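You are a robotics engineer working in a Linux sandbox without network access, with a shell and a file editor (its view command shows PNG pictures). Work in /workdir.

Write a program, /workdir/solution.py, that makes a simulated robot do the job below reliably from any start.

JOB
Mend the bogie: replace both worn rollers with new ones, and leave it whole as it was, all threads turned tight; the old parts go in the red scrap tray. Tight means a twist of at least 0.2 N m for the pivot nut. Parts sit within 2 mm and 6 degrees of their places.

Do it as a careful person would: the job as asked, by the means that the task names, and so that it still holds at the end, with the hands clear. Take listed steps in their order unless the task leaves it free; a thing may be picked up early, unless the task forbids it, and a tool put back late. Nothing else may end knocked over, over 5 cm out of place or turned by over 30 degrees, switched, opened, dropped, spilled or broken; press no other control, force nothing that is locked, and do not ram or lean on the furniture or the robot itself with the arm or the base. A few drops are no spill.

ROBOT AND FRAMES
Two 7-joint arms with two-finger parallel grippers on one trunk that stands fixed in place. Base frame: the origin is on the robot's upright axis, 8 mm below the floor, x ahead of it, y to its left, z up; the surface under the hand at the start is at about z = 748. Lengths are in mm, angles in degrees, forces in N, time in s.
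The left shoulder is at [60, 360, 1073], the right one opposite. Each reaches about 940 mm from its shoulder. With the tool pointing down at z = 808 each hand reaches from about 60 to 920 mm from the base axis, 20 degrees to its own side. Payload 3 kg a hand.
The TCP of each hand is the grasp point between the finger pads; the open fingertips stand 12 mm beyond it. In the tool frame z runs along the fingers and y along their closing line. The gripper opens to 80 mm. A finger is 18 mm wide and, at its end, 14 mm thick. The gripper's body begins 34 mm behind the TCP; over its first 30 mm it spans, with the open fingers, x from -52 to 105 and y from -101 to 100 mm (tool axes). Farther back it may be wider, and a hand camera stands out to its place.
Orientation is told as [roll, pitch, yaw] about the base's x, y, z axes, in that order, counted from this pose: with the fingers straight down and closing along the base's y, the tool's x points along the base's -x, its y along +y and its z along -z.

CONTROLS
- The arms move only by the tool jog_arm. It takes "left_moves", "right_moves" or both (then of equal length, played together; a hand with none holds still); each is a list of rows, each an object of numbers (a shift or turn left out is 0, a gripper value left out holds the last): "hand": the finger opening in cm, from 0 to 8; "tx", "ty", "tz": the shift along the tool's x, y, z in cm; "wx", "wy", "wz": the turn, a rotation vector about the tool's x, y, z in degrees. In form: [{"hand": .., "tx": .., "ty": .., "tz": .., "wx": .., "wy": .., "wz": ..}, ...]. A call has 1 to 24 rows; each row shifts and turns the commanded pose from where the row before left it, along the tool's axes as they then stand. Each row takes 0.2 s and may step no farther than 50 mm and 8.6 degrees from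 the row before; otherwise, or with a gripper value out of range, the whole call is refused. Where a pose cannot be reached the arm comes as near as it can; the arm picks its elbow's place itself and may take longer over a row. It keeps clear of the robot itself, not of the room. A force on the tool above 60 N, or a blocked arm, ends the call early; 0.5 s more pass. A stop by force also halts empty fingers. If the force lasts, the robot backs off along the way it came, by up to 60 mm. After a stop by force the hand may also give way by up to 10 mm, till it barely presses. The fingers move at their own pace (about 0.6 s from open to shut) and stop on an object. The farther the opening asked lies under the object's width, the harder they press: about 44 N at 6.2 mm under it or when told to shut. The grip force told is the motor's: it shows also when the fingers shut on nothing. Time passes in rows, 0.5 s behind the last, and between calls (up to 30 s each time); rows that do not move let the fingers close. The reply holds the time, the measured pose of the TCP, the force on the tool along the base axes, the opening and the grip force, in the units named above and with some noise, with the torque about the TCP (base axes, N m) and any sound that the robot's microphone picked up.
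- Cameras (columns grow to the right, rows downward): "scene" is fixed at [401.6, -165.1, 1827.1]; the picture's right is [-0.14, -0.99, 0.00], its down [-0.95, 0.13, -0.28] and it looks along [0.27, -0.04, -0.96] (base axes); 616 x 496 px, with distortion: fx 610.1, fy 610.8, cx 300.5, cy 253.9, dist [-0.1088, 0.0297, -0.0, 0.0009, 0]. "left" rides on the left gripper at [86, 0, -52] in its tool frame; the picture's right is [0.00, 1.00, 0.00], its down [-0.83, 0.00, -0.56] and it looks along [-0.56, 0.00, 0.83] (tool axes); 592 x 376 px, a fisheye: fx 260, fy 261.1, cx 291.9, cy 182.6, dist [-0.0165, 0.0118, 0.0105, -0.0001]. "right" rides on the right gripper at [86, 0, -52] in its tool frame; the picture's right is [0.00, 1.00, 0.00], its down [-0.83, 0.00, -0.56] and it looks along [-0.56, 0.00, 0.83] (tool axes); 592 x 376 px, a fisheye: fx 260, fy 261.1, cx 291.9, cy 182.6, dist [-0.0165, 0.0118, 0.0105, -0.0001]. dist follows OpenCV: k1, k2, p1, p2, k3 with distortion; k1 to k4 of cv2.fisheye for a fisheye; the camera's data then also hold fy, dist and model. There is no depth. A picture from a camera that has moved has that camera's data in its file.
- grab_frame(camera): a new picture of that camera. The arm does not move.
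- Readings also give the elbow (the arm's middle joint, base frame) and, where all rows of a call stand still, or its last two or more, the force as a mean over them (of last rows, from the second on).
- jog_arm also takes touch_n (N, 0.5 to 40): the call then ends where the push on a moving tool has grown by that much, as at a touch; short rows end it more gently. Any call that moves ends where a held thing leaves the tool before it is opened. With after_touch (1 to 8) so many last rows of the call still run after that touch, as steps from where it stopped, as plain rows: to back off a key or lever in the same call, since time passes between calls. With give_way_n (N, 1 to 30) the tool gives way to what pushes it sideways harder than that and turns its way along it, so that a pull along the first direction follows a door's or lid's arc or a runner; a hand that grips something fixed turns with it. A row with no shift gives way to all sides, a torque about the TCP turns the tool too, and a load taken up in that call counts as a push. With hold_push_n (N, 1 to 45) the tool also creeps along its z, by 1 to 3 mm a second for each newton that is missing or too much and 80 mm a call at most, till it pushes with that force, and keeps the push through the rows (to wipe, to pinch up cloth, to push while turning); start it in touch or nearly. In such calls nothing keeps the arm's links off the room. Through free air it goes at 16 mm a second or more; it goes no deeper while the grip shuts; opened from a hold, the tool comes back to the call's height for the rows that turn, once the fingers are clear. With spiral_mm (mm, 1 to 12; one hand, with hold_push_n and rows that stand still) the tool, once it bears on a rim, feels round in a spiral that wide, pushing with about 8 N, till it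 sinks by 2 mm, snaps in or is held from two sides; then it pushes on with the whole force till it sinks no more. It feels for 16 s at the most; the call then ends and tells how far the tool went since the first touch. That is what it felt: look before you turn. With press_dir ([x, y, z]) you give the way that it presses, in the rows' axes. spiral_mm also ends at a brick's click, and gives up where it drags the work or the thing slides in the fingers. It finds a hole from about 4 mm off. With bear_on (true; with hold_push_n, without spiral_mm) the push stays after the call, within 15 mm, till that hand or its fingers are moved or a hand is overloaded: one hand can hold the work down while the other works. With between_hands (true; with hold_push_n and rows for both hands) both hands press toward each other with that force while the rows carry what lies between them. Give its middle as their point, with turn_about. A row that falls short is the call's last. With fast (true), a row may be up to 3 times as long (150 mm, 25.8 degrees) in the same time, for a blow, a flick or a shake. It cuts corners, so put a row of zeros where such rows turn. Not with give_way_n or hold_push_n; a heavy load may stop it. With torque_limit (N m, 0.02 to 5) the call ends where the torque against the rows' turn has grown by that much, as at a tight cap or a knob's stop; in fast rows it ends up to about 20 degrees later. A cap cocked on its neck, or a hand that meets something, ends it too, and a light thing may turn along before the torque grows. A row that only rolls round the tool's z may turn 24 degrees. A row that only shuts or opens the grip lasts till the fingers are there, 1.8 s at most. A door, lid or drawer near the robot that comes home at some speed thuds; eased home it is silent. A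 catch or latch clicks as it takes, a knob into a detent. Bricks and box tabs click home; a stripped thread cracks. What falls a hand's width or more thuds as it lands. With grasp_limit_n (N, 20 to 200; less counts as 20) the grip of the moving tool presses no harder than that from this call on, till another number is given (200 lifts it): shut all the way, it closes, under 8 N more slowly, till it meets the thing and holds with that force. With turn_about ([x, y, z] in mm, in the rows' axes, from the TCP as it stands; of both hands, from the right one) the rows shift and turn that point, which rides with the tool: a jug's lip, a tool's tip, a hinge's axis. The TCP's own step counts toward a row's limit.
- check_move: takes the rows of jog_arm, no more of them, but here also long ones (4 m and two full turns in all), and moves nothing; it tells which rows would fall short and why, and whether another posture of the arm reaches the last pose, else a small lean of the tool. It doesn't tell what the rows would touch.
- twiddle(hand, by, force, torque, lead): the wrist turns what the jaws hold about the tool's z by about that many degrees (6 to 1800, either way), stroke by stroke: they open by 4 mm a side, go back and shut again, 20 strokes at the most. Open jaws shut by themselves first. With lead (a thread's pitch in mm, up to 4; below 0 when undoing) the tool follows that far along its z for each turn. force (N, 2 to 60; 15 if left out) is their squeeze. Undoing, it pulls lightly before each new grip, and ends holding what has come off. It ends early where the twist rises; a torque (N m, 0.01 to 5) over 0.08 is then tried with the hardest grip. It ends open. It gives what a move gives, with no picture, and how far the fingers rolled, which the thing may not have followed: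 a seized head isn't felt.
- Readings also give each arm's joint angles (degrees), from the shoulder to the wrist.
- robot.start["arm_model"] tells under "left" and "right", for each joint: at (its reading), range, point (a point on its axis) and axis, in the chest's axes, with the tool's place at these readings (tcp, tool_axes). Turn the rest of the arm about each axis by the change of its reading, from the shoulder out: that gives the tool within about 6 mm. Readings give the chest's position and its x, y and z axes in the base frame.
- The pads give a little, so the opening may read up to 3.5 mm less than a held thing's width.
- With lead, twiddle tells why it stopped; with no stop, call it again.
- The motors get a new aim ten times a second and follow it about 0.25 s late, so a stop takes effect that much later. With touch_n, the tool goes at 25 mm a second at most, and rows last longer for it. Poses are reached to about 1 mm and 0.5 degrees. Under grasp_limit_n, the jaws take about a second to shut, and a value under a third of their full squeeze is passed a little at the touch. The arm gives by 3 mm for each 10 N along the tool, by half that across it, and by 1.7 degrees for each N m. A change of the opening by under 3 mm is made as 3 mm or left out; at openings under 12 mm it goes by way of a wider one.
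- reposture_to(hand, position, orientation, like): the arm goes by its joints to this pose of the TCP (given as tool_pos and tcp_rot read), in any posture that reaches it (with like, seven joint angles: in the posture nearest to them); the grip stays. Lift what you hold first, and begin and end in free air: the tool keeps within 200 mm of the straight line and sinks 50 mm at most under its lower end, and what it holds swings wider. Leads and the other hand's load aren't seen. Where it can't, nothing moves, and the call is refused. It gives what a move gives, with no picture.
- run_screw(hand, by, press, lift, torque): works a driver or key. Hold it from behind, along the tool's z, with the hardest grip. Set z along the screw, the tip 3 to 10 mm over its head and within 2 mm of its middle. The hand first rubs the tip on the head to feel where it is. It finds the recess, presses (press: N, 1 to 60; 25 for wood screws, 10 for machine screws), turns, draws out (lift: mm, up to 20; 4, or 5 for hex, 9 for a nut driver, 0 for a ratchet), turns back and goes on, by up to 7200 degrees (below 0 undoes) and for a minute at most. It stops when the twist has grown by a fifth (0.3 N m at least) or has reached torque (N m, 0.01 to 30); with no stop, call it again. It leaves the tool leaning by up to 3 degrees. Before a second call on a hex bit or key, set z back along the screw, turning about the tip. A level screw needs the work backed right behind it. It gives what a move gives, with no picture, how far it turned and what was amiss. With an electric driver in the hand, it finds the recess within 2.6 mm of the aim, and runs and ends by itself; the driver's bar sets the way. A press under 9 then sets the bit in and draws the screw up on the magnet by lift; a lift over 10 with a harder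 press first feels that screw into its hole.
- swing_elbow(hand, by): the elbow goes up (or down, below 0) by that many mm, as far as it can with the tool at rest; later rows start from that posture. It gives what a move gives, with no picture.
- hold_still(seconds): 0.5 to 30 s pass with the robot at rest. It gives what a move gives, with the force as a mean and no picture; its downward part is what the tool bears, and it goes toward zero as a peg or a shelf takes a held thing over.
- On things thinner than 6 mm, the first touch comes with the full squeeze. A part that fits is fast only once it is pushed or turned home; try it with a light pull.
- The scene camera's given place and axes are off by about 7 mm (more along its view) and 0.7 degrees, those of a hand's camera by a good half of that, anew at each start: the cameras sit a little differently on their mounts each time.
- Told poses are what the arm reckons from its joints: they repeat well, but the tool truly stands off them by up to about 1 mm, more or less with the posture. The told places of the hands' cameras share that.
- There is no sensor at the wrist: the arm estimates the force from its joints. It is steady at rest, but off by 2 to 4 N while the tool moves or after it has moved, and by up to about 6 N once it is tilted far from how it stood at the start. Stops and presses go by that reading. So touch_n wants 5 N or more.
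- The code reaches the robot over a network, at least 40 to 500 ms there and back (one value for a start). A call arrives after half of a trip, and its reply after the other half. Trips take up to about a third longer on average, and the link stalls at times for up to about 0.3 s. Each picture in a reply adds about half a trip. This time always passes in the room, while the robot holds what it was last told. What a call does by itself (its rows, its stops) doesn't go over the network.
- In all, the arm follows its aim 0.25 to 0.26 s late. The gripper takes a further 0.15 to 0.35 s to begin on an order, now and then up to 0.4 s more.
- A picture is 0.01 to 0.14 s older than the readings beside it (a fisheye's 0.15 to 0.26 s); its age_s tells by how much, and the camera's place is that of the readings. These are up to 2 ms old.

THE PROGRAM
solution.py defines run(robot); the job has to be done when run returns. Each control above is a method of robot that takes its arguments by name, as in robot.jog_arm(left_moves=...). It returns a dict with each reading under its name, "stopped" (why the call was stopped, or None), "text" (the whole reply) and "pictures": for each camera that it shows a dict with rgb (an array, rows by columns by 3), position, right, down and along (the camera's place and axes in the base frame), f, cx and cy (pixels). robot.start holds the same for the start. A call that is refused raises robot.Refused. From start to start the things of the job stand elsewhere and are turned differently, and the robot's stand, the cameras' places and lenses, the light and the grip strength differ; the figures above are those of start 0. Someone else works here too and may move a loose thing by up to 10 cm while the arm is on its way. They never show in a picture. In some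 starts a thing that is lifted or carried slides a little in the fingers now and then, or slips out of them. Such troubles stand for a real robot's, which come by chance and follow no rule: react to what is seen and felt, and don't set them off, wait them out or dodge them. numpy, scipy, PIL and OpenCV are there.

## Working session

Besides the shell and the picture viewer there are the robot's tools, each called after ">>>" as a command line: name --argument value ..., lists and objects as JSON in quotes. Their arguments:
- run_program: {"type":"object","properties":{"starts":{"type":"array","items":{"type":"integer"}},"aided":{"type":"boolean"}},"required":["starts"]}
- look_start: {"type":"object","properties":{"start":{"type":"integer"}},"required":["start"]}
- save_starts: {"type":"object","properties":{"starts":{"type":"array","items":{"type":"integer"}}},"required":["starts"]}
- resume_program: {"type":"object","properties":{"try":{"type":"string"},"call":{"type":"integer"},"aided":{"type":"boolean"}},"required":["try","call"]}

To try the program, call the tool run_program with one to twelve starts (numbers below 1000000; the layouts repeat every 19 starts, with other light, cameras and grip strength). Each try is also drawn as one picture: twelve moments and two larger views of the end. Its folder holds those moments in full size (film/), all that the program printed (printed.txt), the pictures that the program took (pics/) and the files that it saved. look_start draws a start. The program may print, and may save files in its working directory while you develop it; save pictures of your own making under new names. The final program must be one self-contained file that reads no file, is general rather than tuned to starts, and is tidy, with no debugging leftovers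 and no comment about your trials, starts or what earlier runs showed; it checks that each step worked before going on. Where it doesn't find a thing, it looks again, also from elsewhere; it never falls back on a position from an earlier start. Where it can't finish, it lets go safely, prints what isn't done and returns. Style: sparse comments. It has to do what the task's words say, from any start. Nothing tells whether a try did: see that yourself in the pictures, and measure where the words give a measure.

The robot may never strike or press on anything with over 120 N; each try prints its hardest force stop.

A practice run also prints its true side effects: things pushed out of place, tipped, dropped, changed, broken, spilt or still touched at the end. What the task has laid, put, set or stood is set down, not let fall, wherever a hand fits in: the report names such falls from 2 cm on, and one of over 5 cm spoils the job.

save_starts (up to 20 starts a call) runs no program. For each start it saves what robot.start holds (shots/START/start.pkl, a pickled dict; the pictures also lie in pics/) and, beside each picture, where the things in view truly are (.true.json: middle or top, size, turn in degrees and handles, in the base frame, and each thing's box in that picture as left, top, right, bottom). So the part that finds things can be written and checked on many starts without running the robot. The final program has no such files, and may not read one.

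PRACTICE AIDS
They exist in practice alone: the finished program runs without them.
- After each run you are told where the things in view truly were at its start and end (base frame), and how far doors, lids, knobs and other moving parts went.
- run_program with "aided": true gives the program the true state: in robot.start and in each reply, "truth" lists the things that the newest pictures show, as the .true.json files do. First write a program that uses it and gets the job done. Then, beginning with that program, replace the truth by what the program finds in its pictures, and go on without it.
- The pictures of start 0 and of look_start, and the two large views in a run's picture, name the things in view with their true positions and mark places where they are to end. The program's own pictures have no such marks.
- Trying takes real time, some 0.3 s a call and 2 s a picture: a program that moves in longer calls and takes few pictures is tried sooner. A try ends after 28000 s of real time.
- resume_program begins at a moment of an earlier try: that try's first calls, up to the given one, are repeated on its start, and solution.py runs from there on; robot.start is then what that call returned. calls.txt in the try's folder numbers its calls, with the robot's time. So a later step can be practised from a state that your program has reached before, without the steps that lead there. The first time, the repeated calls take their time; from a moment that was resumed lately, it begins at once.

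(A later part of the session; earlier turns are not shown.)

>>> run_program --starts '[1,2,3,5,6,10,13,17]' --aided true

```text
start 1: the program ran to its end; ended at 37 s after 31 calls; force stops 0; side effects: none; picture: runs/009_start1/film.png
truly, at the start (base frame, mm): side plate middle [756.0, 94.0, 842.0], turned -85.0 degrees; new roller middle [646.0, 251.0, 768.0], turned -109.0 degrees; new roller middle [800.0, 271.0, 768.0], turned 84.0 degrees; pivot nut middle [756.0, 94.0, 854.0], turned -85.0 degrees; worn roller middle [752.0, 142.0, 806.0], turned -85.0 degrees; worn roller middle [761.0, 46.0, 806.0], turned -85.0 degrees; red scrap tray top [792.0, -124.0, 742.0], turned -85.0 degrees
truly, at the end (base frame, mm): side plate middle [756.0, 94.0, 842.0], turned -85.0 degrees; new roller middle [646.0, 251.0, 768.0], turned -109.0 degrees; new roller middle [800.0, 271.0, 768.0], turned 84.0 degrees; pivot nut middle [756.0, 94.0, 854.0], turned -85.0 degrees; worn roller middle [752.0, 142.0, 806.0], turned -85.0 degrees; worn roller middle [761.0, 46.0, 806.0], turned -85.0 degrees; red scrap tray top [792.0, -124.0, 742.0], turned -85.0 degrees; wheel leaflet middle [985.0, 193.0, 870.0], turned -87.0 degrees
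1 go [ 500  300 1060] t 1.6 [500.0, 300.0, 1060.2] [0.0, -0.2, -0.1] F [0.6, 0.0, -0.9] M [0.0, 0.08, 0.11] w 80.0 0.1 q [3, -17, 4, 139, 2, 58, 6] 
3 go [ 500 -300 1060] t 3.4 [500.3, -299.6, 1060.3] [0.0, 0.0, 0.0] F [-2.6, -0.7, -0.2] M [-0.12, -0.25, 0.01] w 80.0 0.1 q [9, -17, -1, 139, 0, 58, 8] 
6 go [676.  34. 997.] t 6.4 [675.6, 34.2, 997.0] [-0.2, -9.9, 24.8] F [-1.3, 1.8, 0.3] M [-0.23, -0.07, -0.02] w 80.0 0.1 q [24, 32, 11, 88, -9, 52, 13] 
8 go [686.  54. 917.] t 7.8 [685.8, 54.3, 916.3] [0.2, -20.1, 29.9] F [-1.3, -0.4, 0.0] M [0.03, -0.08, 0.03] w 80.0 0.1 q [25, 38, 10, 95, -13, 29, 12] 
10 go [ 500 -380 1060] t 11.1 [502.2, -380.4, 1061.1] [0.2, 0.0, 0.3] F [-0.9, 1.5, -1.2] M [-0.31, -0.01, -0.15] w 80.0 0.0 q [1, -17, -3, 139, -1, 58, -2] 
12 go [736.  94. 987.] t 13.7 [736.0, 94.8, 985.9] [0.0, 0.1, 5.0] F [0.2, -0.1, 0.3] M [-0.01, -0.02, 0.09] w 80.0 0.1 q [14, 37, 10, 78, -6, 66, 30] 
14 go [756.  94. 907.] t 16.2 [756.4, 93.7, 907.0] [0.1, 0.2, 55.2] F [-1.4, 0.0, 1.3] M [0.06, 0.05, 0.18] w 80.0 0.1 q [21, 46, 0, 74, 0, 60, 76] 
16 go [756.  94. 907.] t 18.8 [756.0, 94.2, 907.2] [0.3, 0.0, -4.8] F [0.3, 1.2, 0.5] M [-0.39, 0.08, -0.06] w 80.0 0.0 q [14, 46, 10, 74, -9, 60, 20] 
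18 go [756.  94. 907.] t 22.1 [756.0, 94.4, 906.9] [0.1, -0.3, -85.4] F [0.1, -0.5, -1.5] M [0.24, 0.03, 0.09] w 80.0 0.0 q [5, 48, 23, 74, -19, 61, -55] 
20 go [756.  94. 947.] t 24.5 [755.7, 93.7, 946.9] [0.2, 0.1, -134.8] F [0.6, 0.3, -0.1] M [-0.12, 0.12, 0.11] w 80.0 0.0 q [0, 47, 32, 72, -25, 67, -102] 
22 go [746.  94. 897.] t 29.0 [746.0, 94.2, 897.9] [-0.1, -24.5, -25.2] F [0.5, -0.9, -0.7] M [0.15, -0.05, 0.03] w 80.0 0.0 q [12, 36, 10, 102, -9, 18, 1] 
24 go [696.  94. 947.] t 31.4 [695.1, 93.5, 946.8] [-0.2, -0.4, 5.1] F [0.8, 0.0, -0.3] M [0.17, 0.02, 0.05] w 80.0 0.0 q [20, 31, 3, 93, -2, 56, 29] 
26 go [606. 251. 938.] t 33.5 [605.9, 251.6, 938.2] [0.1, -19.8, -10.4] F [0.1, -0.6, -1.7] M [0.29, -0.15, 0.01] w 80.0 0.0 q [9, 7, 2, 139, -2, 14, 3] 
28 go [636. 251. 843.] t 35.1 [636.3, 250.3, 842.7] [0.1, -19.8, -10.4] F [0.0, 0.4, -0.2] M [0.04, 0.0, 0.21] w 80.0 0.2 q [10, 24, 0, 132, -4, 4, 4] 
30 go [606. 251. 938.] t 36.8 [605.5, 251.8, 938.6] [-0.3, -20.1, -10.7] F [0.3, 0.2, -0.8] M [0.04, 0.16, -0.01] w 80.0 0.0 q [7, 7, 4, 139, -1, 14, 1]

start 2: the program ran to its end; ended at 44 s after 33 calls; force stops 0; side effects: none; picture: runs/009_start2/film.png
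truly, at the start (base frame, mm): side plate middle [775.0, -38.0, 834.0], turned -96.0 degrees; new roller middle [699.0, 157.0, 760.0], turned 174.0 degrees; new roller middle [824.0, 199.0, 760.0], turned -71.0 degrees; pivot nut middle [775.0, -38.0, 847.0], turned -2.0 degrees; worn roller middle [781.0, 10.0, 798.0], turned -96.0 degrees; worn roller middle [770.0, -86.0, 798.0], turned -96.0 degrees; red scrap tray top [766.0, -258.0, 734.0], turned -96.0 degrees
truly, at the end (base frame, mm): side plate middle [775.0, -38.0, 834.0], turned -96.0 degrees; new roller middle [699.0, 157.0, 760.0], turned 174.0 degrees; new roller middle [824.0, 199.0, 760.0], turned -71.0 degrees; pivot nut middle [775.0, -38.0, 847.0], turned -2.0 degrees; worn roller middle [781.0, 10.0, 798.0], turned -96.0 degrees; worn roller middle [770.0, -86.0, 798.0], turned -96.0 degrees; red scrap tray top [766.0, -258.0, 734.0], turned -96.0 degrees; wheel leaflet middle [994.0, -39.0, 863.0], turned -95.0 degrees; red steel tray middle [766.0, -258.0, 748.0], turned -96.0 degrees
1 go [ 500  300 1060] t 1.8 [499.6, 300.0, 1059.8] [0.0, 0.0, 0.0] F [0.8, -0.1, 0.4] M [0.09, 0.17, 0.05] w 80.0 0.0 q [4, -17, 4, 139, 1, 58, 7] 
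3 go [ 500 -300 1060] t 3.7 [500.3, -300.4, 1060.1] [0.0, 0.0, 0.0] F [-0.3, 0.4, -1.8] M [0.01, -0.05, 0.01] w 80.0 0.0 q [3, -17, 4, 139, 1, 58, 7] 
6 go [695.  22. 989.] t 6.8 [695.2, 22.4, 989.1] [0.1, -10.2, -25.0] F [2.2, -0.3, 0.2] M [-0.05, 0.3, -0.14] w 80.0 0.0 q [17, 30, 13, 92, -9, 48, 9] 
8 go [705.   2. 909.] t 8.4 [704.6, 2.5, 908.7] [-0.2, -19.8, -29.9] F [1.7, -1.1, 0.7] M [0.2, 0.25, -0.18] w 80.0 0.1 q [18, 36, 12, 98, -13, 27, 7] 
10 go [ 500  380 1060] t 11.9 [499.9, 379.2, 1060.6] [-0.1, 0.0, -0.1] F [2.7, -1.0, 1.0] M [-0.01, 0.33, -0.02] w 80.0 0.0 q [-3, -18, 1, 139, 0, 58, -3] 
12 go [755. -38. 979.] t 14.9 [755.3, -38.4, 979.1] [-0.1, 0.1, -6.0] F [-1.6, -1.4, -1.7] M [0.05, -0.2, -0.04] w 80.0 0.0 q [19, 48, 10, 61, -8, 72, 34] 
14 go [775. -38. 899.] t 17.6 [774.7, -37.8, 899.5] [0.0, 0.2, -56.1] F [0.5, -1.6, -1.5] M [0.12, 0.11, 0.09] w 80.0 0.0 q [24, 57, 1, 56, -1, 68, 81] 
16 go [775. -38. 899.] t 20.5 [774.5, -37.7, 898.6] [0.0, -0.2, 4.0] F [-0.1, 0.2, -1.4] M [0.0, 0.09, -0.01] w 80.0 0.0 q [19, 57, 10, 56, -9, 67, 24] 
18 go [775. -38. 899.] t 23.9 [774.8, -38.4, 898.9] [0.0, 0.2, 84.0] F [-2.4, 1.6, -0.2] M [-0.01, -0.3, -0.1] w 80.0 0.1 q [13, 59, 21, 55, -19, 69, -53] 
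20 go [775. -38. 939.] t 26.6 [775.4, -38.5, 938.4] [0.0, -0.1, 134.0] F [-0.2, 0.3, -0.8] M [-0.07, -0.03, -0.09] w 80.0 0.1 q [10, 58, 28, 52, -24, 74, -101] 
22 go [765. -38. 889.] t 31.3 [765.7, -37.6, 889.1] [0.1, -25.3, 24.1] F [0.1, 0.5, 0.0] M [0.25, 0.06, 0.04] w 80.0 0.0 q [18, 43, 7, 91, -11, 21, 7] 
24 go [715. -38. 939.] t 33.9 [714.7, -37.6, 939.1] [-0.3, -0.1, -6.1] F [-0.2, 0.2, -1.9] M [-0.02, 0.02, -0.06] w 80.0 0.1 q [25, 40, 2, 79, -2, 61, 33] 
26 go [ 500 -380 1060] t 37.2 [500.1, -380.5, 1060.1] [0.2, 0.5, -0.2] F [0.4, -1.8, -0.9] M [0.2, 0.12, -0.01] w 80.0 0.0 q [6, -18, -9, 139, -3, 59, 0] 
28 go [659. 157. 930.] t 39.8 [659.3, 157.7, 929.7] [0.2, -20.0, -17.5] F [0.2, -0.5, 1.9] M [0.08, 0.2, -0.15] w 80.0 0.1 q [9, 19, 9, 124, -9, 18, 8] 
30 go [689. 157. 835.] t 41.7 [688.8, 156.3, 834.4] [0.0, -20.1, -17.8] F [3.1, 0.2, 1.0] M [0.13, 0.37, -0.08] w 80.0 0.0 q [11, 34, 6, 116, -12, 10, 9] 
32 go [659. 157. 930.] t 43.6 [659.4, 158.1, 930.8] [0.0, -20.1, -17.7] F [0.1, 0.2, 0.4] M [0.07, 0.2, -0.09] w 80.0 0.1 q [9, 19, 10, 124, -9, 18, 8]

start 3: the program ran to its end; ended at 44 s after 31 calls; force stops 0; side effects: none; picture: runs/009_start3/film.png
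truly, at the start (base frame, mm): side plate middle [778.0, 70.0, 841.0], turned -84.0 degrees; new roller middle [620.0, 100.0, 767.0], turned 15.0 degrees; new roller middle [671.0, 338.0, 767.0], turned 16.0 degrees; pivot nut middle [778.0, 70.0, 854.0], turned -84.0 degrees; worn roller middle [773.0, 118.0, 805.0], turned -84.0 degrees; worn roller middle [782.0, 22.0, 805.0], turned -84.0 degrees; red scrap tray top [814.0, -147.0, 741.0], turned -84.0 degrees; red steel tray middle [814.0, -147.0, 755.0], turned -84.0 degrees
truly, at the end (base frame, mm): side plate middle [778.0, 70.0, 841.0], turned -84.0 degrees; new roller middle [620.0, 100.0, 767.0], turned 15.0 degrees; new roller middle [671.0, 338.0, 767.0], turned 16.0 degrees; pivot nut middle [778.0, 70.0, 854.0], turned -84.0 degrees; worn roller middle [773.0, 118.0, 805.0], turned -84.0 degrees; worn roller middle [782.0, 22.0, 805.0], turned -84.0 degrees; red scrap tray top [814.0, -147.0, 741.0], turned -84.0 degrees; red steel tray middle [814.0, -147.0, 755.0], turned -84.0 degrees
1 go [ 500  300 1060] t 1.6 [499.8, 299.7, 1060.2] [0.0, 0.0, -0.1] F [2.4, -0.9, -0.2] M [0.16, 0.17, -0.04] w 80.1 0.1 q [3, -17, 4, 139, 2, 58, 7] 
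3 go [ 500 -300 1060] t 4.1 [500.2, -300.2, 1059.1] [0.0, 0.0, 0.0] F [-1.9, 1.3, -0.6] M [-0.21, -0.26, 0.07] w 80.1 0.1 q [9, -17, -1, 139, 0, 58, 8] 
6 go [698.  10. 996.] t 7.8 [697.8, 10.4, 996.3] [-0.1, -9.9, 24.8] F [-0.4, 1.7, 0.1] M [-0.23, -0.2, 0.06] w 80.1 0.0 q [23, 33, 10, 86, -8, 52, 10] 
8 go [708.  30. 916.] t 9.7 [707.9, 30.4, 916.8] [0.3, -20.0, 30.0] F [-0.2, 1.4, 2.2] M [-0.3, -0.18, 0.11] w 80.1 0.0 q [23, 38, 10, 93, -11, 29, 8] 
10 go [ 500 -380 1060] t 13.4 [500.9, -380.8, 1059.4] [-0.1, 0.0, 0.1] F [0.6, 1.5, 0.6] M [-0.27, 0.12, 0.19] w 80.1 0.1 q [1, -18, -3, 139, -1, 58, -2] 
12 go [758.  70. 986.] t 16.4 [758.6, 70.2, 986.0] [0.1, 0.2, 6.0] F [0.9, -1.4, -0.5] M [0.26, -0.07, -0.18] w 80.1 0.0 q [16, 45, 10, 65, -7, 71, 32] 
14 go [778.  70. 906.] t 19.4 [778.2, 70.1, 906.4] [0.0, -0.2, 56.1] F [1.4, -0.4, 0.7] M [0.21, 0.08, 0.12] w 80.1 0.0 q [22, 53, 1, 61, -1, 66, 78] 
16 go [778.  70. 906.] t 22.5 [778.6, 70.8, 906.1] [0.0, -0.2, -3.9] F [0.8, -0.7, -0.5] M [0.05, 0.02, 0.0] w 80.1 0.1 q [16, 54, 10, 61, -9, 66, 22] 
18 go [778.  70. 906.] t 26.2 [777.5, 69.8, 905.6] [-0.2, -0.2, -84.0] F [2.0, 0.0, 0.3] M [-0.02, 0.0, -0.05] w 80.1 0.0 q [9, 55, 22, 61, -19, 67, -54] 
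20 go [778.  70. 946.] t 29.0 [778.4, 70.3, 947.3] [0.1, -0.1, -134.1] F [1.2, 0.0, -0.2] M [0.07, -0.01, 0.04] w 80.1 0.1 q [6, 55, 29, 58, -25, 72, -103] 
22 go [768.  70. 896.] t 33.9 [767.6, 69.8, 896.0] [0.1, -25.0, -24.0] F [1.6, -0.9, 0.4] M [0.05, -0.06, 0.01] w 80.1 0.1 q [15, 41, 8, 94, -10, 20, 5] 
24 go [718.  70. 946.] t 36.8 [718.1, 70.2, 945.0] [0.2, 0.2, 6.0] F [2.3, 0.1, -0.1] M [0.08, 0.18, -0.01] w 80.1 0.1 q [22, 38, 3, 82, -2, 60, 31] 
26 go [580. 100. 937.] t 39.8 [580.2, 99.9, 936.8] [0.2, -20.4, -24.9] F [2.4, -0.8, -0.7] M [0.13, -0.04, -0.13] w 80.1 0.2 q [18, 11, 8, 134, -8, 15, 8] 
28 go [610. 100. 842.] t 41.9 [609.7, 98.9, 841.3] [-0.1, -19.8, -24.9] F [1.6, -0.4, -0.8] M [0.14, 0.04, -0.08] w 80.1 0.0 q [20, 27, 4, 128, -11, 6, 9] 
30 go [580. 100. 937.] t 44.0 [579.6, 101.2, 937.4] [0.0, -20.1, -24.9] F [1.1, -0.9, 0.2] M [0.19, 0.05, 0.01] w 80.1 0.1 q [17, 11, 9, 134, -7, 15, 7]

start 5: the program ran to its end; ended at 40 s after 33 calls; force stops 0; side effects: none; picture: runs/009_start5/film.png
truly, at the start (base frame, mm): side plate middle [762.0, -30.0, 843.0], turned -93.0 degrees; new roller middle [846.0, 232.0, 769.0], turned -14.0 degrees; new roller middle [715.0, 267.0, 769.0], turned -160.0 degrees; pivot nut middle [762.0, -30.0, 860.0], turned -172.0 degrees; worn roller middle [764.0, 18.0, 807.0], turned -93.0 degrees; worn roller middle [759.0, -78.0, 807.0], turned -93.0 degrees; red scrap tray top [766.0, -250.0, 743.0], turned -93.0 degrees; red steel tray middle [766.0, -250.0, 757.0], turned -93.0 degrees
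truly, at the end (base frame, mm): side plate middle [762.0, -30.0, 843.0], turned -93.0 degrees; new roller middle [846.0, 232.0, 769.0], turned -14.0 degrees; new roller middle [715.0, 267.0, 769.0], turned -160.0 degrees; pivot nut middle [762.0, -30.0, 860.0], turned -172.0 degrees; worn roller middle [764.0, 18.0, 807.0], turned -93.0 degrees; worn roller middle [759.0, -78.0, 807.0], turned -93.0 degrees; red scrap tray top [766.0, -250.0, 743.0], turned -93.0 degrees; wheel leaflet middle [1045.0, 36.0, 872.0], turned -111.0 degrees; axle grease tin middle [913.0, 493.0, 781.0], turned -72.0 degrees; release spray can middle [1168.0, 390.0, 840.0], turned -75.0 degrees; red steel tray middle [766.0, -250.0, 757.0], turned -93.0 degrees
1 go [ 500  300 1060] t 1.4 [500.3, 300.6, 1060.1] [0.0, 0.0, 0.0] F [-0.1, 1.1, 0.3] M [-0.1, 0.11, -0.16] w 80.1 0.1 q [3, -17, 4, 139, 2, 58, 6] 
3 go [ 500 -300 1060] t 3.2 [499.8, -299.9, 1059.8] [0.0, 0.0, 0.0] F [1.5, -0.6, 0.9] M [-0.01, 0.1, -0.12] w 80.1 0.0 q [10, -17, -2, 139, -1, 58, 8] 
6 go [682.  30. 998.] t 5.9 [681.8, 29.7, 997.8] [0.2, -9.9, -24.8] F [-1.1, -2.5, 0.5] M [0.22, 0.06, -0.08] w 80.1 0.0 q [16, 27, 14, 96, -10, 48, 9] 
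8 go [692.  10. 918.] t 7.3 [691.7, 10.6, 918.2] [-0.4, -20.1, -29.9] F [0.6, 0.2, 1.4] M [-0.1, 0.22, -0.08] w 80.1 0.0 q [16, 33, 13, 102, -13, 26, 7] 
10 go [ 500  380 1060] t 10.3 [500.9, 379.5, 1060.5] [0.2, -0.2, -0.2] F [1.1, -1.3, -2.3] M [0.17, 0.18, -0.03] w 80.1 0.1 q [-4, -18, 2, 139, 0, 58, -3] 
12 go [742. -30. 988.] t 13.2 [742.3, -30.4, 988.1] [0.0, -0.2, -2.7] F [1.1, -0.4, 0.0] M [0.02, 0.06, -0.07] w 80.1 0.1 q [22, 44, 5, 65, -4, 71, 30] 
14 go [762. -30. 908.] t 15.6 [761.5, -29.5, 908.3] [-0.3, 0.2, -53.3] F [0.6, -1.0, 0.2] M [0.11, 0.23, 0.08] w 80.1 0.0 q [27, 54, -3, 60, 3, 67, 78] 
16 go [762. -30. 908.] t 18.2 [762.4, -30.6, 908.2] [0.0, 0.0, 7.0] F [-0.4, 0.8, -0.7] M [-0.14, 0.05, -0.05] w 80.1 0.1 q [21, 54, 7, 60, -6, 66, 20] 
18 go [762. -30. 908.] t 21.2 [761.9, -29.8, 908.3] [-0.2, 0.2, 87.2] F [0.9, -0.3, 0.0] M [0.03, 0.3, 0.06] w 80.1 0.1 q [14, 55, 19, 60, -17, 67, -55] 
20 go [762. -30. 948.] t 23.7 [761.7, -29.8, 948.1] [-0.2, -0.1, 136.9] F [-0.1, -0.6, 0.4] M [0.0, -0.01, -0.07] w 80.1 0.2 q [10, 54, 26, 58, -22, 72, -103] 
22 go [752. -30. 898.] t 28.1 [751.7, -29.9, 898.5] [0.3, -25.0, 26.7] F [-0.2, -0.5, 1.7] M [-0.03, 0.03, 0.0] w 80.1 0.1 q [22, 41, 4, 94, -4, 20, 1] 
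24 go [702. -30. 948.] t 30.5 [701.7, -29.5, 947.2] [-0.3, -0.4, -2.7] F [-1.0, 1.8, 0.8] M [-0.22, -0.01, 0.01] w 80.1 0.1 q [29, 38, -3, 82, 1, 60, 29] 
26 go [ 500 -380 1060] t 33.5 [499.4, -379.7, 1060.6] [0.1, 0.3, -0.4] F [-1.8, -1.6, 2.0] M [0.16, -0.12, 0.02] w 80.1 0.0 q [12, -18, -14, 139, -5, 59, 2] 
28 go [806. 232. 939.] t 36.3 [805.6, 231.7, 938.4] [-0.1, -19.8, -9.3] F [0.8, 0.1, 0.3] M [-0.1, 0.23, -0.14] w 80.1 0.0 q [5, 36, 6, 93, -6, 32, 4] 
30 go [836. 232. 844.] t 37.9 [836.7, 232.6, 843.8] [0.2, -20.1, -9.4] F [0.2, 0.3, 1.3] M [-0.09, 0.05, -0.17] w 80.1 0.0 q [6, 51, 4, 82, -7, 27, 4] 
32 go [806. 232. 939.] t 39.6 [805.1, 232.2, 939.7] [-0.1, -20.0, -9.2] F [-0.5, -0.5, 0.9] M [0.08, 0.07, -0.1] w 80.1 0.0 q [5, 36, 6, 93, -6, 31, 4]

start 6: the program ran to its end; ended at 45 s after 31 calls; force stops 0; side effects: none; picture: runs/009_start6/film.png
truly, at the start (base frame, mm): side plate middle [747.0, 51.0, 835.0], turned -86.0 degrees; new roller middle [763.0, 249.0, 761.0], turned -11.0 degrees; new roller middle [634.0, 297.0, 761.0], turned -10.0 degrees; pivot nut middle [747.0, 51.0, 849.0], turned 81.0 degrees; worn roller middle [743.0, 99.0, 799.0], turned -86.0 degrees; worn roller middle [750.0, 4.0, 799.0], turned -86.0 degrees; red scrap tray top [776.0, -167.0, 735.0], turned -86.0 degrees; red steel tray middle [776.0, -167.0, 749.0], turned -86.0 degrees
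truly, at the end (base frame, mm): side plate middle [747.0, 51.0, 835.0], turned -86.0 degrees; new roller middle [763.0, 249.0, 761.0], turned -11.0 degrees; new roller middle [634.0, 297.0, 761.0], turned -10.0 degrees; pivot nut middle [747.0, 51.0, 849.0], turned 81.0 degrees; worn roller middle [743.0, 99.0, 799.0], turned -86.0 degrees; worn roller middle [750.0, 4.0, 799.0], turned -86.0 degrees; red scrap tray top [776.0, -167.0, 735.0], turned -86.0 degrees; axle grease tin middle [837.0, 588.0, 773.0], turned -65.0 degrees; wheel leaflet middle [1044.0, 40.0, 864.0], turned -103.0 degrees
1 go [ 500  300 1060] t 1.7 [500.0, 300.1, 1060.2] [0.0, 0.0, 0.0] F [-1.6, -2.7, -0.1] M [0.55, 0.02, -0.01] w 80.0 0.1 q [3, -17, 4, 139, 2, 58, 6] 
3 go [ 500 -300 1060] t 4.0 [499.3, -300.2, 1060.7] [0.1, 0.0, 0.0] F [0.1, 0.2, 0.1] M [-0.1, 0.15, -0.01] w 80.0 0.0 q [8, -17, 0, 139, 0, 58, 8] 
6 go [667.  -9. 990.] t 7.6 [667.1, -8.8, 988.7] [-0.1, -9.7, 25.1] F [-0.9, 0.0, 0.6] M [-0.05, 0.07, 0.12] w 80.0 0.0 q [21, 27, 11, 97, -8, 47, 10] 
8 go [677.  11. 910.] t 9.5 [676.9, 10.4, 910.3] [0.0, -20.1, 29.8] F [-0.1, -1.3, 1.8] M [0.02, 0.13, 0.08] w 80.0 0.0 q [22, 33, 10, 103, -12, 24, 9] 
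10 go [ 500 -380 1060] t 13.3 [501.2, -379.8, 1059.1] [-0.1, 0.1, 0.3] F [-0.8, 0.8, 1.4] M [-0.09, 0.09, -0.14] w 80.0 0.1 q [0, -17, -3, 139, -1, 58, -2] 
12 go [727.  51. 980.] t 16.4 [727.0, 50.9, 979.8] [-0.1, -0.1, 3.8] F [-2.5, -0.7, -0.9] M [0.3, -0.14, -0.22] w 80.0 0.0 q [17, 39, 11, 75, -7, 66, 32] 
14 go [747.  51. 900.] t 19.3 [747.2, 51.3, 900.4] [0.1, 0.1, 54.2] F [-2.0, -0.5, 1.9] M [0.19, -0.04, -0.11] w 80.0 0.0 q [23, 48, 2, 71, -1, 61, 79] 
16 go [747.  51. 900.] t 22.5 [747.2, 51.0, 900.1] [0.3, 0.0, -6.0] F [-0.5, -2.7, 0.1] M [0.56, 0.03, -0.01] w 80.0 0.0 q [17, 49, 11, 71, -10, 61, 23] 
18 go [747.  51. 900.] t 26.3 [747.6, 51.5, 900.0] [-0.2, -0.2, -86.0] F [-1.8, -2.4, 1.8] M [0.46, 0.0, -0.14] w 80.0 0.0 q [8, 51, 24, 70, -20, 63, -52] 
20 go [747.  51. 940.] t 29.2 [746.4, 50.8, 939.3] [0.2, 0.1, -136.1] F [-0.1, -1.4, 0.8] M [0.31, 0.16, -0.1] w 80.0 0.0 q [3, 50, 32, 70, -26, 68, -100] 
22 go [737.  51. 890.] t 34.1 [737.3, 51.0, 890.2] [-0.1, -24.9, -25.7] F [-1.6, -0.8, -0.6] M [0.24, -0.18, 0.05] w 80.0 0.1 q [16, 38, 8, 100, -11, 17, 6] 
24 go [687.  51. 940.] t 37.2 [686.5, 50.6, 940.6] [0.1, -0.4, 4.0] F [-1.1, -0.9, 0.2] M [0.36, 0.05, -0.11] w 80.0 0.1 q [24, 34, 3, 90, -2, 56, 32] 
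26 go [723. 249. 931.] t 39.7 [723.5, 249.6, 929.9] [-0.2, -19.7, -9.0] F [0.4, -0.5, 1.9] M [0.32, 0.21, -0.09] w 80.0 0.2 q [6, 24, 3, 114, -2, 22, 2] 
28 go [753. 249. 836.] t 41.9 [752.9, 248.9, 835.9] [0.1, -20.1, -9.1] F [0.4, 0.3, -0.2] M [0.24, -0.02, -0.08] w 80.0 0.1 q [7, 39, 2, 107, -4, 15, 3] 
30 go [723. 249. 931.] t 44.0 [722.8, 249.3, 931.7] [0.1, -20.1, -9.1] F [-0.4, 0.7, 0.5] M [0.02, -0.01, 0.15] w 80.0 0.1 q [7, 24, 2, 115, -3, 21, 3]

start 10: the program ran to its end; ended at 41 s after 33 calls; force stops 0; side effects: none; picture: runs/009_start10/film.png
truly, at the start (base frame, mm): side plate middle [797.0, -102.0, 853.0], turned -96.0 degrees; new roller middle [655.0, -99.0, 779.0], turned 64.0 degrees; new roller middle [738.0, 141.0, 779.0], turned 61.0 degrees; pivot nut middle [797.0, -102.0, 870.0], turned -106.0 degrees; worn roller middle [802.0, -54.0, 817.0], turned -96.0 degrees; worn roller middle [792.0, -149.0, 817.0], turned -96.0 degrees; red scrap tray top [788.0, -322.0, 753.0], turned -96.0 degrees
truly, at the end (base frame, mm): side plate middle [797.0, -102.0, 853.0], turned -96.0 degrees; new roller middle [655.0, -99.0, 779.0], turned 64.0 degrees; new roller middle [738.0, 141.0, 779.0], turned 61.0 degrees; pivot nut middle [797.0, -102.0, 870.0], turned -106.0 degrees; worn roller middle [802.0, -54.0, 817.0], turned -96.0 degrees; worn roller middle [792.0, -149.0, 817.0], turned -96.0 degrees; red scrap tray top [788.0, -322.0, 753.0], turned -96.0 degrees; axle grease tin middle [978.0, 412.0, 791.0], turned -75.0 degrees; red steel tray middle [788.0, -322.0, 767.0], turned -96.0 degrees; wheel leaflet middle [1095.0, -44.0, 882.0], turned -97.0 degrees
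1 go [ 500  300 1060] t 2.0 [499.7, 300.1, 1059.8] [0.0, -0.1, -0.1] F [-0.1, 0.7, 0.1] M [0.09, -0.14, -0.04] w 80.0 0.0 q [8, -17, -1, 139, 0, 58, 8] 
3 go [ 500 -300 1060] t 3.5 [500.1, -299.9, 1060.0] [0.0, 0.1, -0.1] F [-0.2, 0.9, -1.6] M [0.24, -0.06, 0.09] w 80.0 0.1 q [1, -17, 6, 139, 2, 58, 6] 
6 go [ 717.  -42. 1008.] t 6.7 [717.2, -41.8, 1007.6] [0.0, -9.9, -24.6] F [-0.5, 0.8, 0.3] M [0.06, 0.01, 0.0] w 80.0 0.0 q [24, 39, 10, 74, -9, 58, 11] 
8 go [727. -62. 928.] t 8.2 [727.5, -61.9, 928.3] [0.1, -20.1, -30.4] F [0.9, 1.8, 0.2] M [-0.13, 0.0, -0.05] w 80.0 0.1 q [24, 43, 10, 82, -12, 35, 9] 
10 go [ 500  380 1060] t 11.7 [499.3, 379.6, 1059.7] [0.0, 0.1, 0.2] F [0.0, -0.2, 1.0] M [0.03, -0.21, 0.0] w 80.0 0.0 q [1, -18, -3, 140, -1, 58, -2] 
12 go [ 777. -102.  998.] t 14.4 [776.8, -102.4, 998.3] [0.1, -0.2, -5.9] F [0.4, 0.4, -1.8] M [0.05, 0.12, 0.1] w 80.0 0.0 q [14, 45, 10, 62, -8, 73, 29] 
14 go [ 797. -102.  918.] t 16.9 [797.4, -101.9, 918.1] [0.0, -0.1, -56.2] F [-1.0, -0.3, 0.0] M [0.19, 0.05, 0.01] w 80.0 0.0 q [18, 55, 1, 57, -1, 69, 76] 
16 go [ 797. -102.  918.] t 19.6 [797.2, -101.6, 917.7] [-0.1, 0.0, 4.1] F [0.7, 1.5, 0.1] M [0.07, 0.13, 0.15] w 80.0 0.2 q [14, 55, 10, 57, -9, 69, 19] 
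18 go [ 797. -102.  918.] t 22.7 [797.1, -101.8, 918.1] [0.0, -0.1, 84.0] F [0.9, -3.0, -0.8] M [0.37, 0.05, 0.09] w 80.0 0.0 q [8, 56, 22, 56, -19, 70, -58] 
20 go [ 797. -102.  958.] t 25.2 [797.2, -101.8, 957.8] [0.1, -0.1, 133.9] F [-0.7, -0.3, -2.2] M [0.11, -0.05, 0.02] w 80.0 0.1 q [5, 56, 28, 53, -24, 76, -106] 
22 go [ 787. -102.  908.] t 29.7 [787.5, -101.4, 909.1] [0.1, -25.1, 24.0] F [-1.5, -0.7, -1.6] M [0.34, -0.17, 0.3] w 80.0 0.0 q [10, 41, 10, 92, -9, 22, 0] 
24 go [ 737. -102.  958.] t 32.2 [736.4, -102.6, 956.8] [-0.1, 0.1, -5.9] F [0.2, 0.8, -3.7] M [0.08, 0.14, 0.03] w 80.0 0.1 q [18, 38, 4, 80, -2, 62, 28] 
26 go [ 500 -380 1060] t 35.1 [499.1, -379.7, 1060.6] [0.1, 0.0, -0.1] F [0.8, -0.1, -3.5] M [0.11, 0.15, 0.1] w 80.0 0.0 q [3, -18, -6, 140, -2, 58, -1] 
28 go [698. 141. 949.] t 37.8 [697.8, 140.6, 949.8] [0.0, -20.0, -18.1] F [-0.4, 1.9, -1.1] M [-0.02, 0.0, -0.09] w 80.0 0.1 q [13, 22, 6, 114, -6, 24, 5] 
30 go [728. 141. 854.] t 39.5 [727.7, 141.4, 854.1] [0.0, -20.0, -18.1] F [-0.9, 1.5, 1.5] M [-0.1, -0.2, -0.14] w 80.0 0.1 q [13, 37, 5, 107, -8, 17, 5] 
32 go [698. 141. 949.] t 41.2 [697.4, 140.3, 948.6] [0.0, -20.0, -17.6] F [0.2, 2.0, 1.0] M [-0.02, 0.05, -0.06] w 80.0 0.1 q [13, 22, 6, 114, -6, 24, 6]

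start 13: the program ran to its end; ended at 46 s after 33 calls; force stops 0; side effects: none; picture: runs/009_start13/film.png
truly, at the start (base frame, mm): side plate middle [768.0, -119.0, 839.0], turned -97.0 degrees; new roller middle [866.0, -32.0, 765.0], turned -17.0 degrees; new roller middle [710.0, 183.0, 765.0], turned -158.0 degrees; pivot nut middle [768.0, -119.0, 854.0], turned 64.0 degrees; worn roller middle [773.0, -71.0, 803.0], turned -97.0 degrees; worn roller middle [762.0, -167.0, 803.0], turned -97.0 degrees; red scrap tray top [757.0, -339.0, 739.0], turned -97.0 degrees; red steel tray middle [757.0, -339.0, 753.0], turned -97.0 degrees
truly, at the end (base frame, mm): side plate middle [768.0, -119.0, 839.0], turned -97.0 degrees; new roller middle [866.0, -32.0, 765.0], turned -17.0 degrees; new roller middle [710.0, 183.0, 765.0], turned -158.0 degrees; pivot nut middle [768.0, -119.0, 854.0], turned 64.0 degrees; worn roller middle [773.0, -71.0, 803.0], turned -97.0 degrees; worn roller middle [762.0, -167.0, 803.0], turned -97.0 degrees; red scrap tray top [757.0, -339.0, 739.0], turned -97.0 degrees; wheel leaflet middle [1044.0, -262.0, 868.0], turned -97.0 degrees; red steel tray middle [757.0, -339.0, 753.0], turned -97.0 degrees
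  300 1060] t 1.8 [499.7, 300.1, 1059.7] [0.0, 0.0, -0.1] F [-1.8, 1.3, -2.2] M [-0.3, -0.14, 0.03] w 79.9 0.2 q [5, -17, 3, 139, 1, 58, 7] 
3 go [ 500 -300 1060] t 3.6 [499.9, -300.5, 1059.8] [0.0, 0.1, 0.0] F [-0.6, 1.6, 0.4] M [-0.19, -0.03, 0.08] w 79.9 0.0 q [6, -17, 1, 139, 0, 58, 7] 
6 go [688. -59. 994.] t 7.3 [688.6, -58.7, 994.2] [-0.2, -9.9, -24.7] F [0.0, -0.1, 0.9] M [-0.18, 0.18, 0.26] w 79.9 0.1 q [23, 37, 14, 80, -12, 54, 16] 
8 go [698. -79. 914.] t 9.1 [697.8, -78.9, 914.1] [0.1, -20.3, -30.2] F [-2.4, 1.1, -0.5] M [-0.38, -0.09, 0.13] w 79.9 0.0 q [24, 42, 13, 88, -17, 32, 15] 
10 go [ 500  380 1060] t 12.8 [500.6, 380.0, 1062.0] [0.1, 0.2, 0.1] F [-1.2, -0.4, -2.0] M [-0.2, -0.14, -0.03] w 79.9 0.1 q [-2, -18, 0, 139, 0, 59, -2] 
12 go [ 748. -119.  984.] t 15.8 [747.9, -119.2, 985.1] [0.0, 0.0, -6.8] F [-1.5, 2.3, 1.2] M [-0.22, -0.33, 0.12] w 79.9 0.1 q [15, 37, 6, 77, -4, 66, 28] 
14 go [ 768. -119.  904.] t 18.6 [768.5, -118.8, 903.4] [0.1, -0.1, -57.1] F [-0.9, 0.5, 2.6] M [-0.06, -0.16, 0.16] w 79.9 0.2 q [21, 47, -3, 73, 2, 60, 75] 
16 go [ 768. -119.  904.] t 21.6 [768.3, -119.3, 904.2] [0.0, -0.2, 2.9] F [-1.4, -0.5, 0.9] M [-0.04, -0.12, 0.08] w 79.9 0.2 q [14, 47, 7, 74, -6, 60, 19] 
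18 go [ 768. -119.  904.] t 25.2 [767.8, -119.1, 904.3] [0.3, 0.0, 82.9] F [-0.5, 0.9, 1.2] M [-0.19, -0.12, 0.11] w 79.9 0.0 q [5, 48, 20, 73, -17, 62, -56] 
20 go [ 768. -119.  944.] t 27.9 [767.8, -118.7, 944.2] [0.0, 0.2, 133.2] F [0.1, 1.7, 0.8] M [-0.21, -0.07, 0.02] w 79.9 0.2 q [0, 47, 29, 71, -23, 67, -104] 
22 go [ 758. -119.  894.] t 32.8 [758.6, -119.3, 894.1] [0.1, -24.9, 22.7] F [-0.8, 0.4, 1.1] M [0.07, -0.21, 0.08] w 79.9 0.0 q [14, 37, 5, 102, -3, 17, -3] 
24 go [ 708. -119.  944.] t 35.6 [707.6, -118.7, 944.1] [0.3, 0.1, -6.9] F [-1.0, 0.7, 0.6] M [-0.11, -0.11, 0.15] w 79.9 0.0 q [22, 32, -2, 92, 2, 56, 26] 
26 go [ 500 -380 1060] t 38.6 [499.3, -379.9, 1060.8] [-0.1, 0.0, 0.0] F [-0.3, 1.9, -0.5] M [-0.29, -0.08, 0.03] w 79.9 0.0 q [10, -18, -12, 140, -4, 58, 1] 
28 go [826. -32. 935.] t 42.6 [825.7, -32.2, 935.0] [0.3, -20.0, -26.0] F [-0.9, -0.2, -1.9] M [-0.2, -0.27, 0.07] w 79.9 0.0 q [22, 62, 10, 48, -12, 51, 6] 
30 go [856. -32. 840.] t 44.0 [839.2, -31.2, 889.0] [0.2, -20.0, -26.0] F [-1.3, 0.7, -2.4] M [-0.28, -0.16, 0.07] w 79.9 0.1 q [24, 76, 10, 30, -11, 55, 3] 
32 go [826. -32. 935.] t 45.8 [826.4, -31.9, 935.0] [-0.3, -20.1, -25.9] F [0.2, 1.5, -3.0] M [-0.34, 0.05, -0.02] w 79.9 0.1 q [25, 62, 5, 48, -6, 50, 3]

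start 17: the program ran to its end; ended at 42 s after 33 calls; force stops 0; side effects: none; picture: runs/009_start17/film.png
truly, at the start (base frame, mm): side plate middle [744.0, -16.0, 844.0], turned -91.0 degrees; new roller middle [904.0, 265.0, 770.0], turned -65.0 degrees; new roller middle [724.0, 204.0, 770.0], turned -61.0 degrees; pivot nut middle [744.0, -16.0, 857.0], turned 40.0 degrees; worn roller middle [745.0, 32.0, 808.0], turned -91.0 degrees; worn roller middle [744.0, -64.0, 808.0], turned -91.0 degrees; red scrap tray top [756.0, -236.0, 744.0], turned -91.0 degrees; red steel tray middle [756.0, -236.0, 758.0], turned -91.0 degrees
truly, at the end (base frame, mm): side plate middle [744.0, -16.0, 844.0], turned -91.0 degrees; new roller middle [904.0, 265.0, 770.0], turned -65.0 degrees; new roller middle [724.0, 204.0, 770.0], turned -61.0 degrees; pivot nut middle [744.0, -16.0, 857.0], turned 40.0 degrees; worn roller middle [745.0, 32.0, 808.0], turned -91.0 degrees; worn roller middle [744.0, -64.0, 808.0], turned -91.0 degrees; red scrap tray top [756.0, -236.0, 744.0], turned -91.0 degrees; axle grease tin middle [876.0, 512.0, 782.0], turned -70.0 degrees; release spray can middle [1135.0, 419.0, 841.0], turned -73.0 degrees; wheel leaflet middle [1026.0, -26.0, 873.0], turned -92.0 degrees; red steel tray middle [756.0, -236.0, 758.0], turned -91.0 degrees
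1 go [ 500  300 1060] t 1.6 [499.9, 300.8, 1059.8] [0.0, -0.1, 0.0] F [0.8, 0.3, -0.3] M [-0.01, 0.04, -0.06] w 80.1 0.1 q [3, -17, 5, 139, 2, 58, 6] 
3 go [ 500 -300 1060] t 3.1 [499.3, -300.6, 1059.6] [0.0, 0.0, -0.1] F [-0.5, 0.5, -0.7] M [0.01, 0.01, -0.05] w 80.1 0.0 q [5, -17, 3, 139, 1, 58, 7] 
6 go [664.  44. 999.] t 5.9 [663.4, 43.7, 998.6] [0.0, -9.9, -24.9] F [1.4, 0.4, -0.7] M [0.1, 0.16, -0.03] w 80.1 0.0 q [14, 23, 15, 102, -8, 46, 8] 
8 go [674.  24. 919.] t 7.4 [674.2, 24.0, 919.2] [0.1, -20.1, -30.1] F [2.5, 1.4, -0.1] M [-0.06, 0.17, -0.1] w 80.1 0.1 q [16, 30, 13, 108, -13, 23, 7] 
10 go [ 500  380 1060] t 10.6 [500.0, 380.7, 1060.3] [-0.2, 0.1, 0.1] F [0.0, 1.5, -1.0] M [-0.05, -0.02, -0.08] w 80.1 0.1 q [-5, -18, 2, 139, 1, 58, -3] 
12 go [724. -16. 989.] t 13.5 [724.4, -16.4, 988.6] [-0.1, 0.2, -1.1] F [-0.8, 0.4, 0.4] M [0.11, -0.07, 0.01] w 80.1 0.2 q [20, 42, 10, 69, -7, 70, 32] 
14 go [744. -16. 909.] t 16.1 [744.0, -15.8, 908.8] [0.5, 0.1, -50.9] F [-1.1, 0.0, 1.1] M [0.28, -0.11, 0.1] w 80.1 0.1 q [26, 50, 2, 66, -1, 63, 78] 
16 go [744. -16. 909.] t 18.9 [744.0, -15.8, 908.9] [-0.2, 0.5, 9.0] F [-0.7, 0.8, 0.5] M [-0.05, 0.12, -0.01] w 80.1 0.1 q [20, 52, 11, 64, -10, 65, 22] 
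18 go [744. -16. 909.] t 22.2 [744.1, -15.8, 909.1] [-0.4, 0.0, 89.0] F [-0.9, 0.3, -0.1] M [0.16, -0.08, 0.1] w 80.1 0.1 q [12, 53, 23, 65, -20, 65, -54] 
20 go [744. -16. 949.] t 24.8 [744.3, -15.8, 949.2] [-0.1, -0.2, 139.0] F [-0.7, 0.3, -0.9] M [0.19, -0.08, 0.07] w 80.1 0.0 q [8, 52, 31, 63, -25, 71, -102] 
22 go [734. -16. 899.] t 29.3 [734.2, -15.8, 899.0] [-0.4, -24.8, 29.0] F [0.1, 0.8, -0.5] M [0.15, -0.11, 0.0] w 80.1 0.0 q [19, 39, 9, 96, -12, 20, 6] 
24 go [684. -16. 949.] t 31.9 [683.3, -16.8, 948.6] [0.4, -0.1, -1.1] F [-0.8, 0.7, -0.7] M [0.17, -0.12, -0.01] w 80.1 0.0 q [26, 36, 4, 85, -2, 59, 31] 
26 go [ 500 -380 1060] t 35.2 [501.5, -380.2, 1061.6] [-0.1, 0.3, 0.2] F [-0.1, 1.9, 0.0] M [-0.08, 0.07, 0.0] w 80.1 0.0 q [6, -18, -8, 139, -3, 59, 0] 
28 go [864. 265. 940.] t 38.1 [863.2, 264.6, 938.8] [0.3, -19.7, -6.7] F [2.3, 1.9, -0.9] M [-0.13, 0.07, -0.04] w 80.1 0.2 q [4, 46, 4, 75, -5, 39, 3] 
30 go [894. 265. 845.] t 39.9 [895.1, 264.3, 845.5] [-0.1, -20.2, -6.5] F [1.6, 2.5, -1.1] M [-0.17, 0.15, -0.05] w 80.1 0.0 q [4, 62, 4, 60, -5, 37, 2] 
32 go [864. 265. 940.] t 41.6 [863.5, 265.4, 940.5] [-0.1, -20.2, -6.5] F [2.1, 0.5, -0.6] M [0.1, -0.04, 0.0] w 80.1 0.1 q [3, 46, 4, 75, -5, 39, 3]
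```

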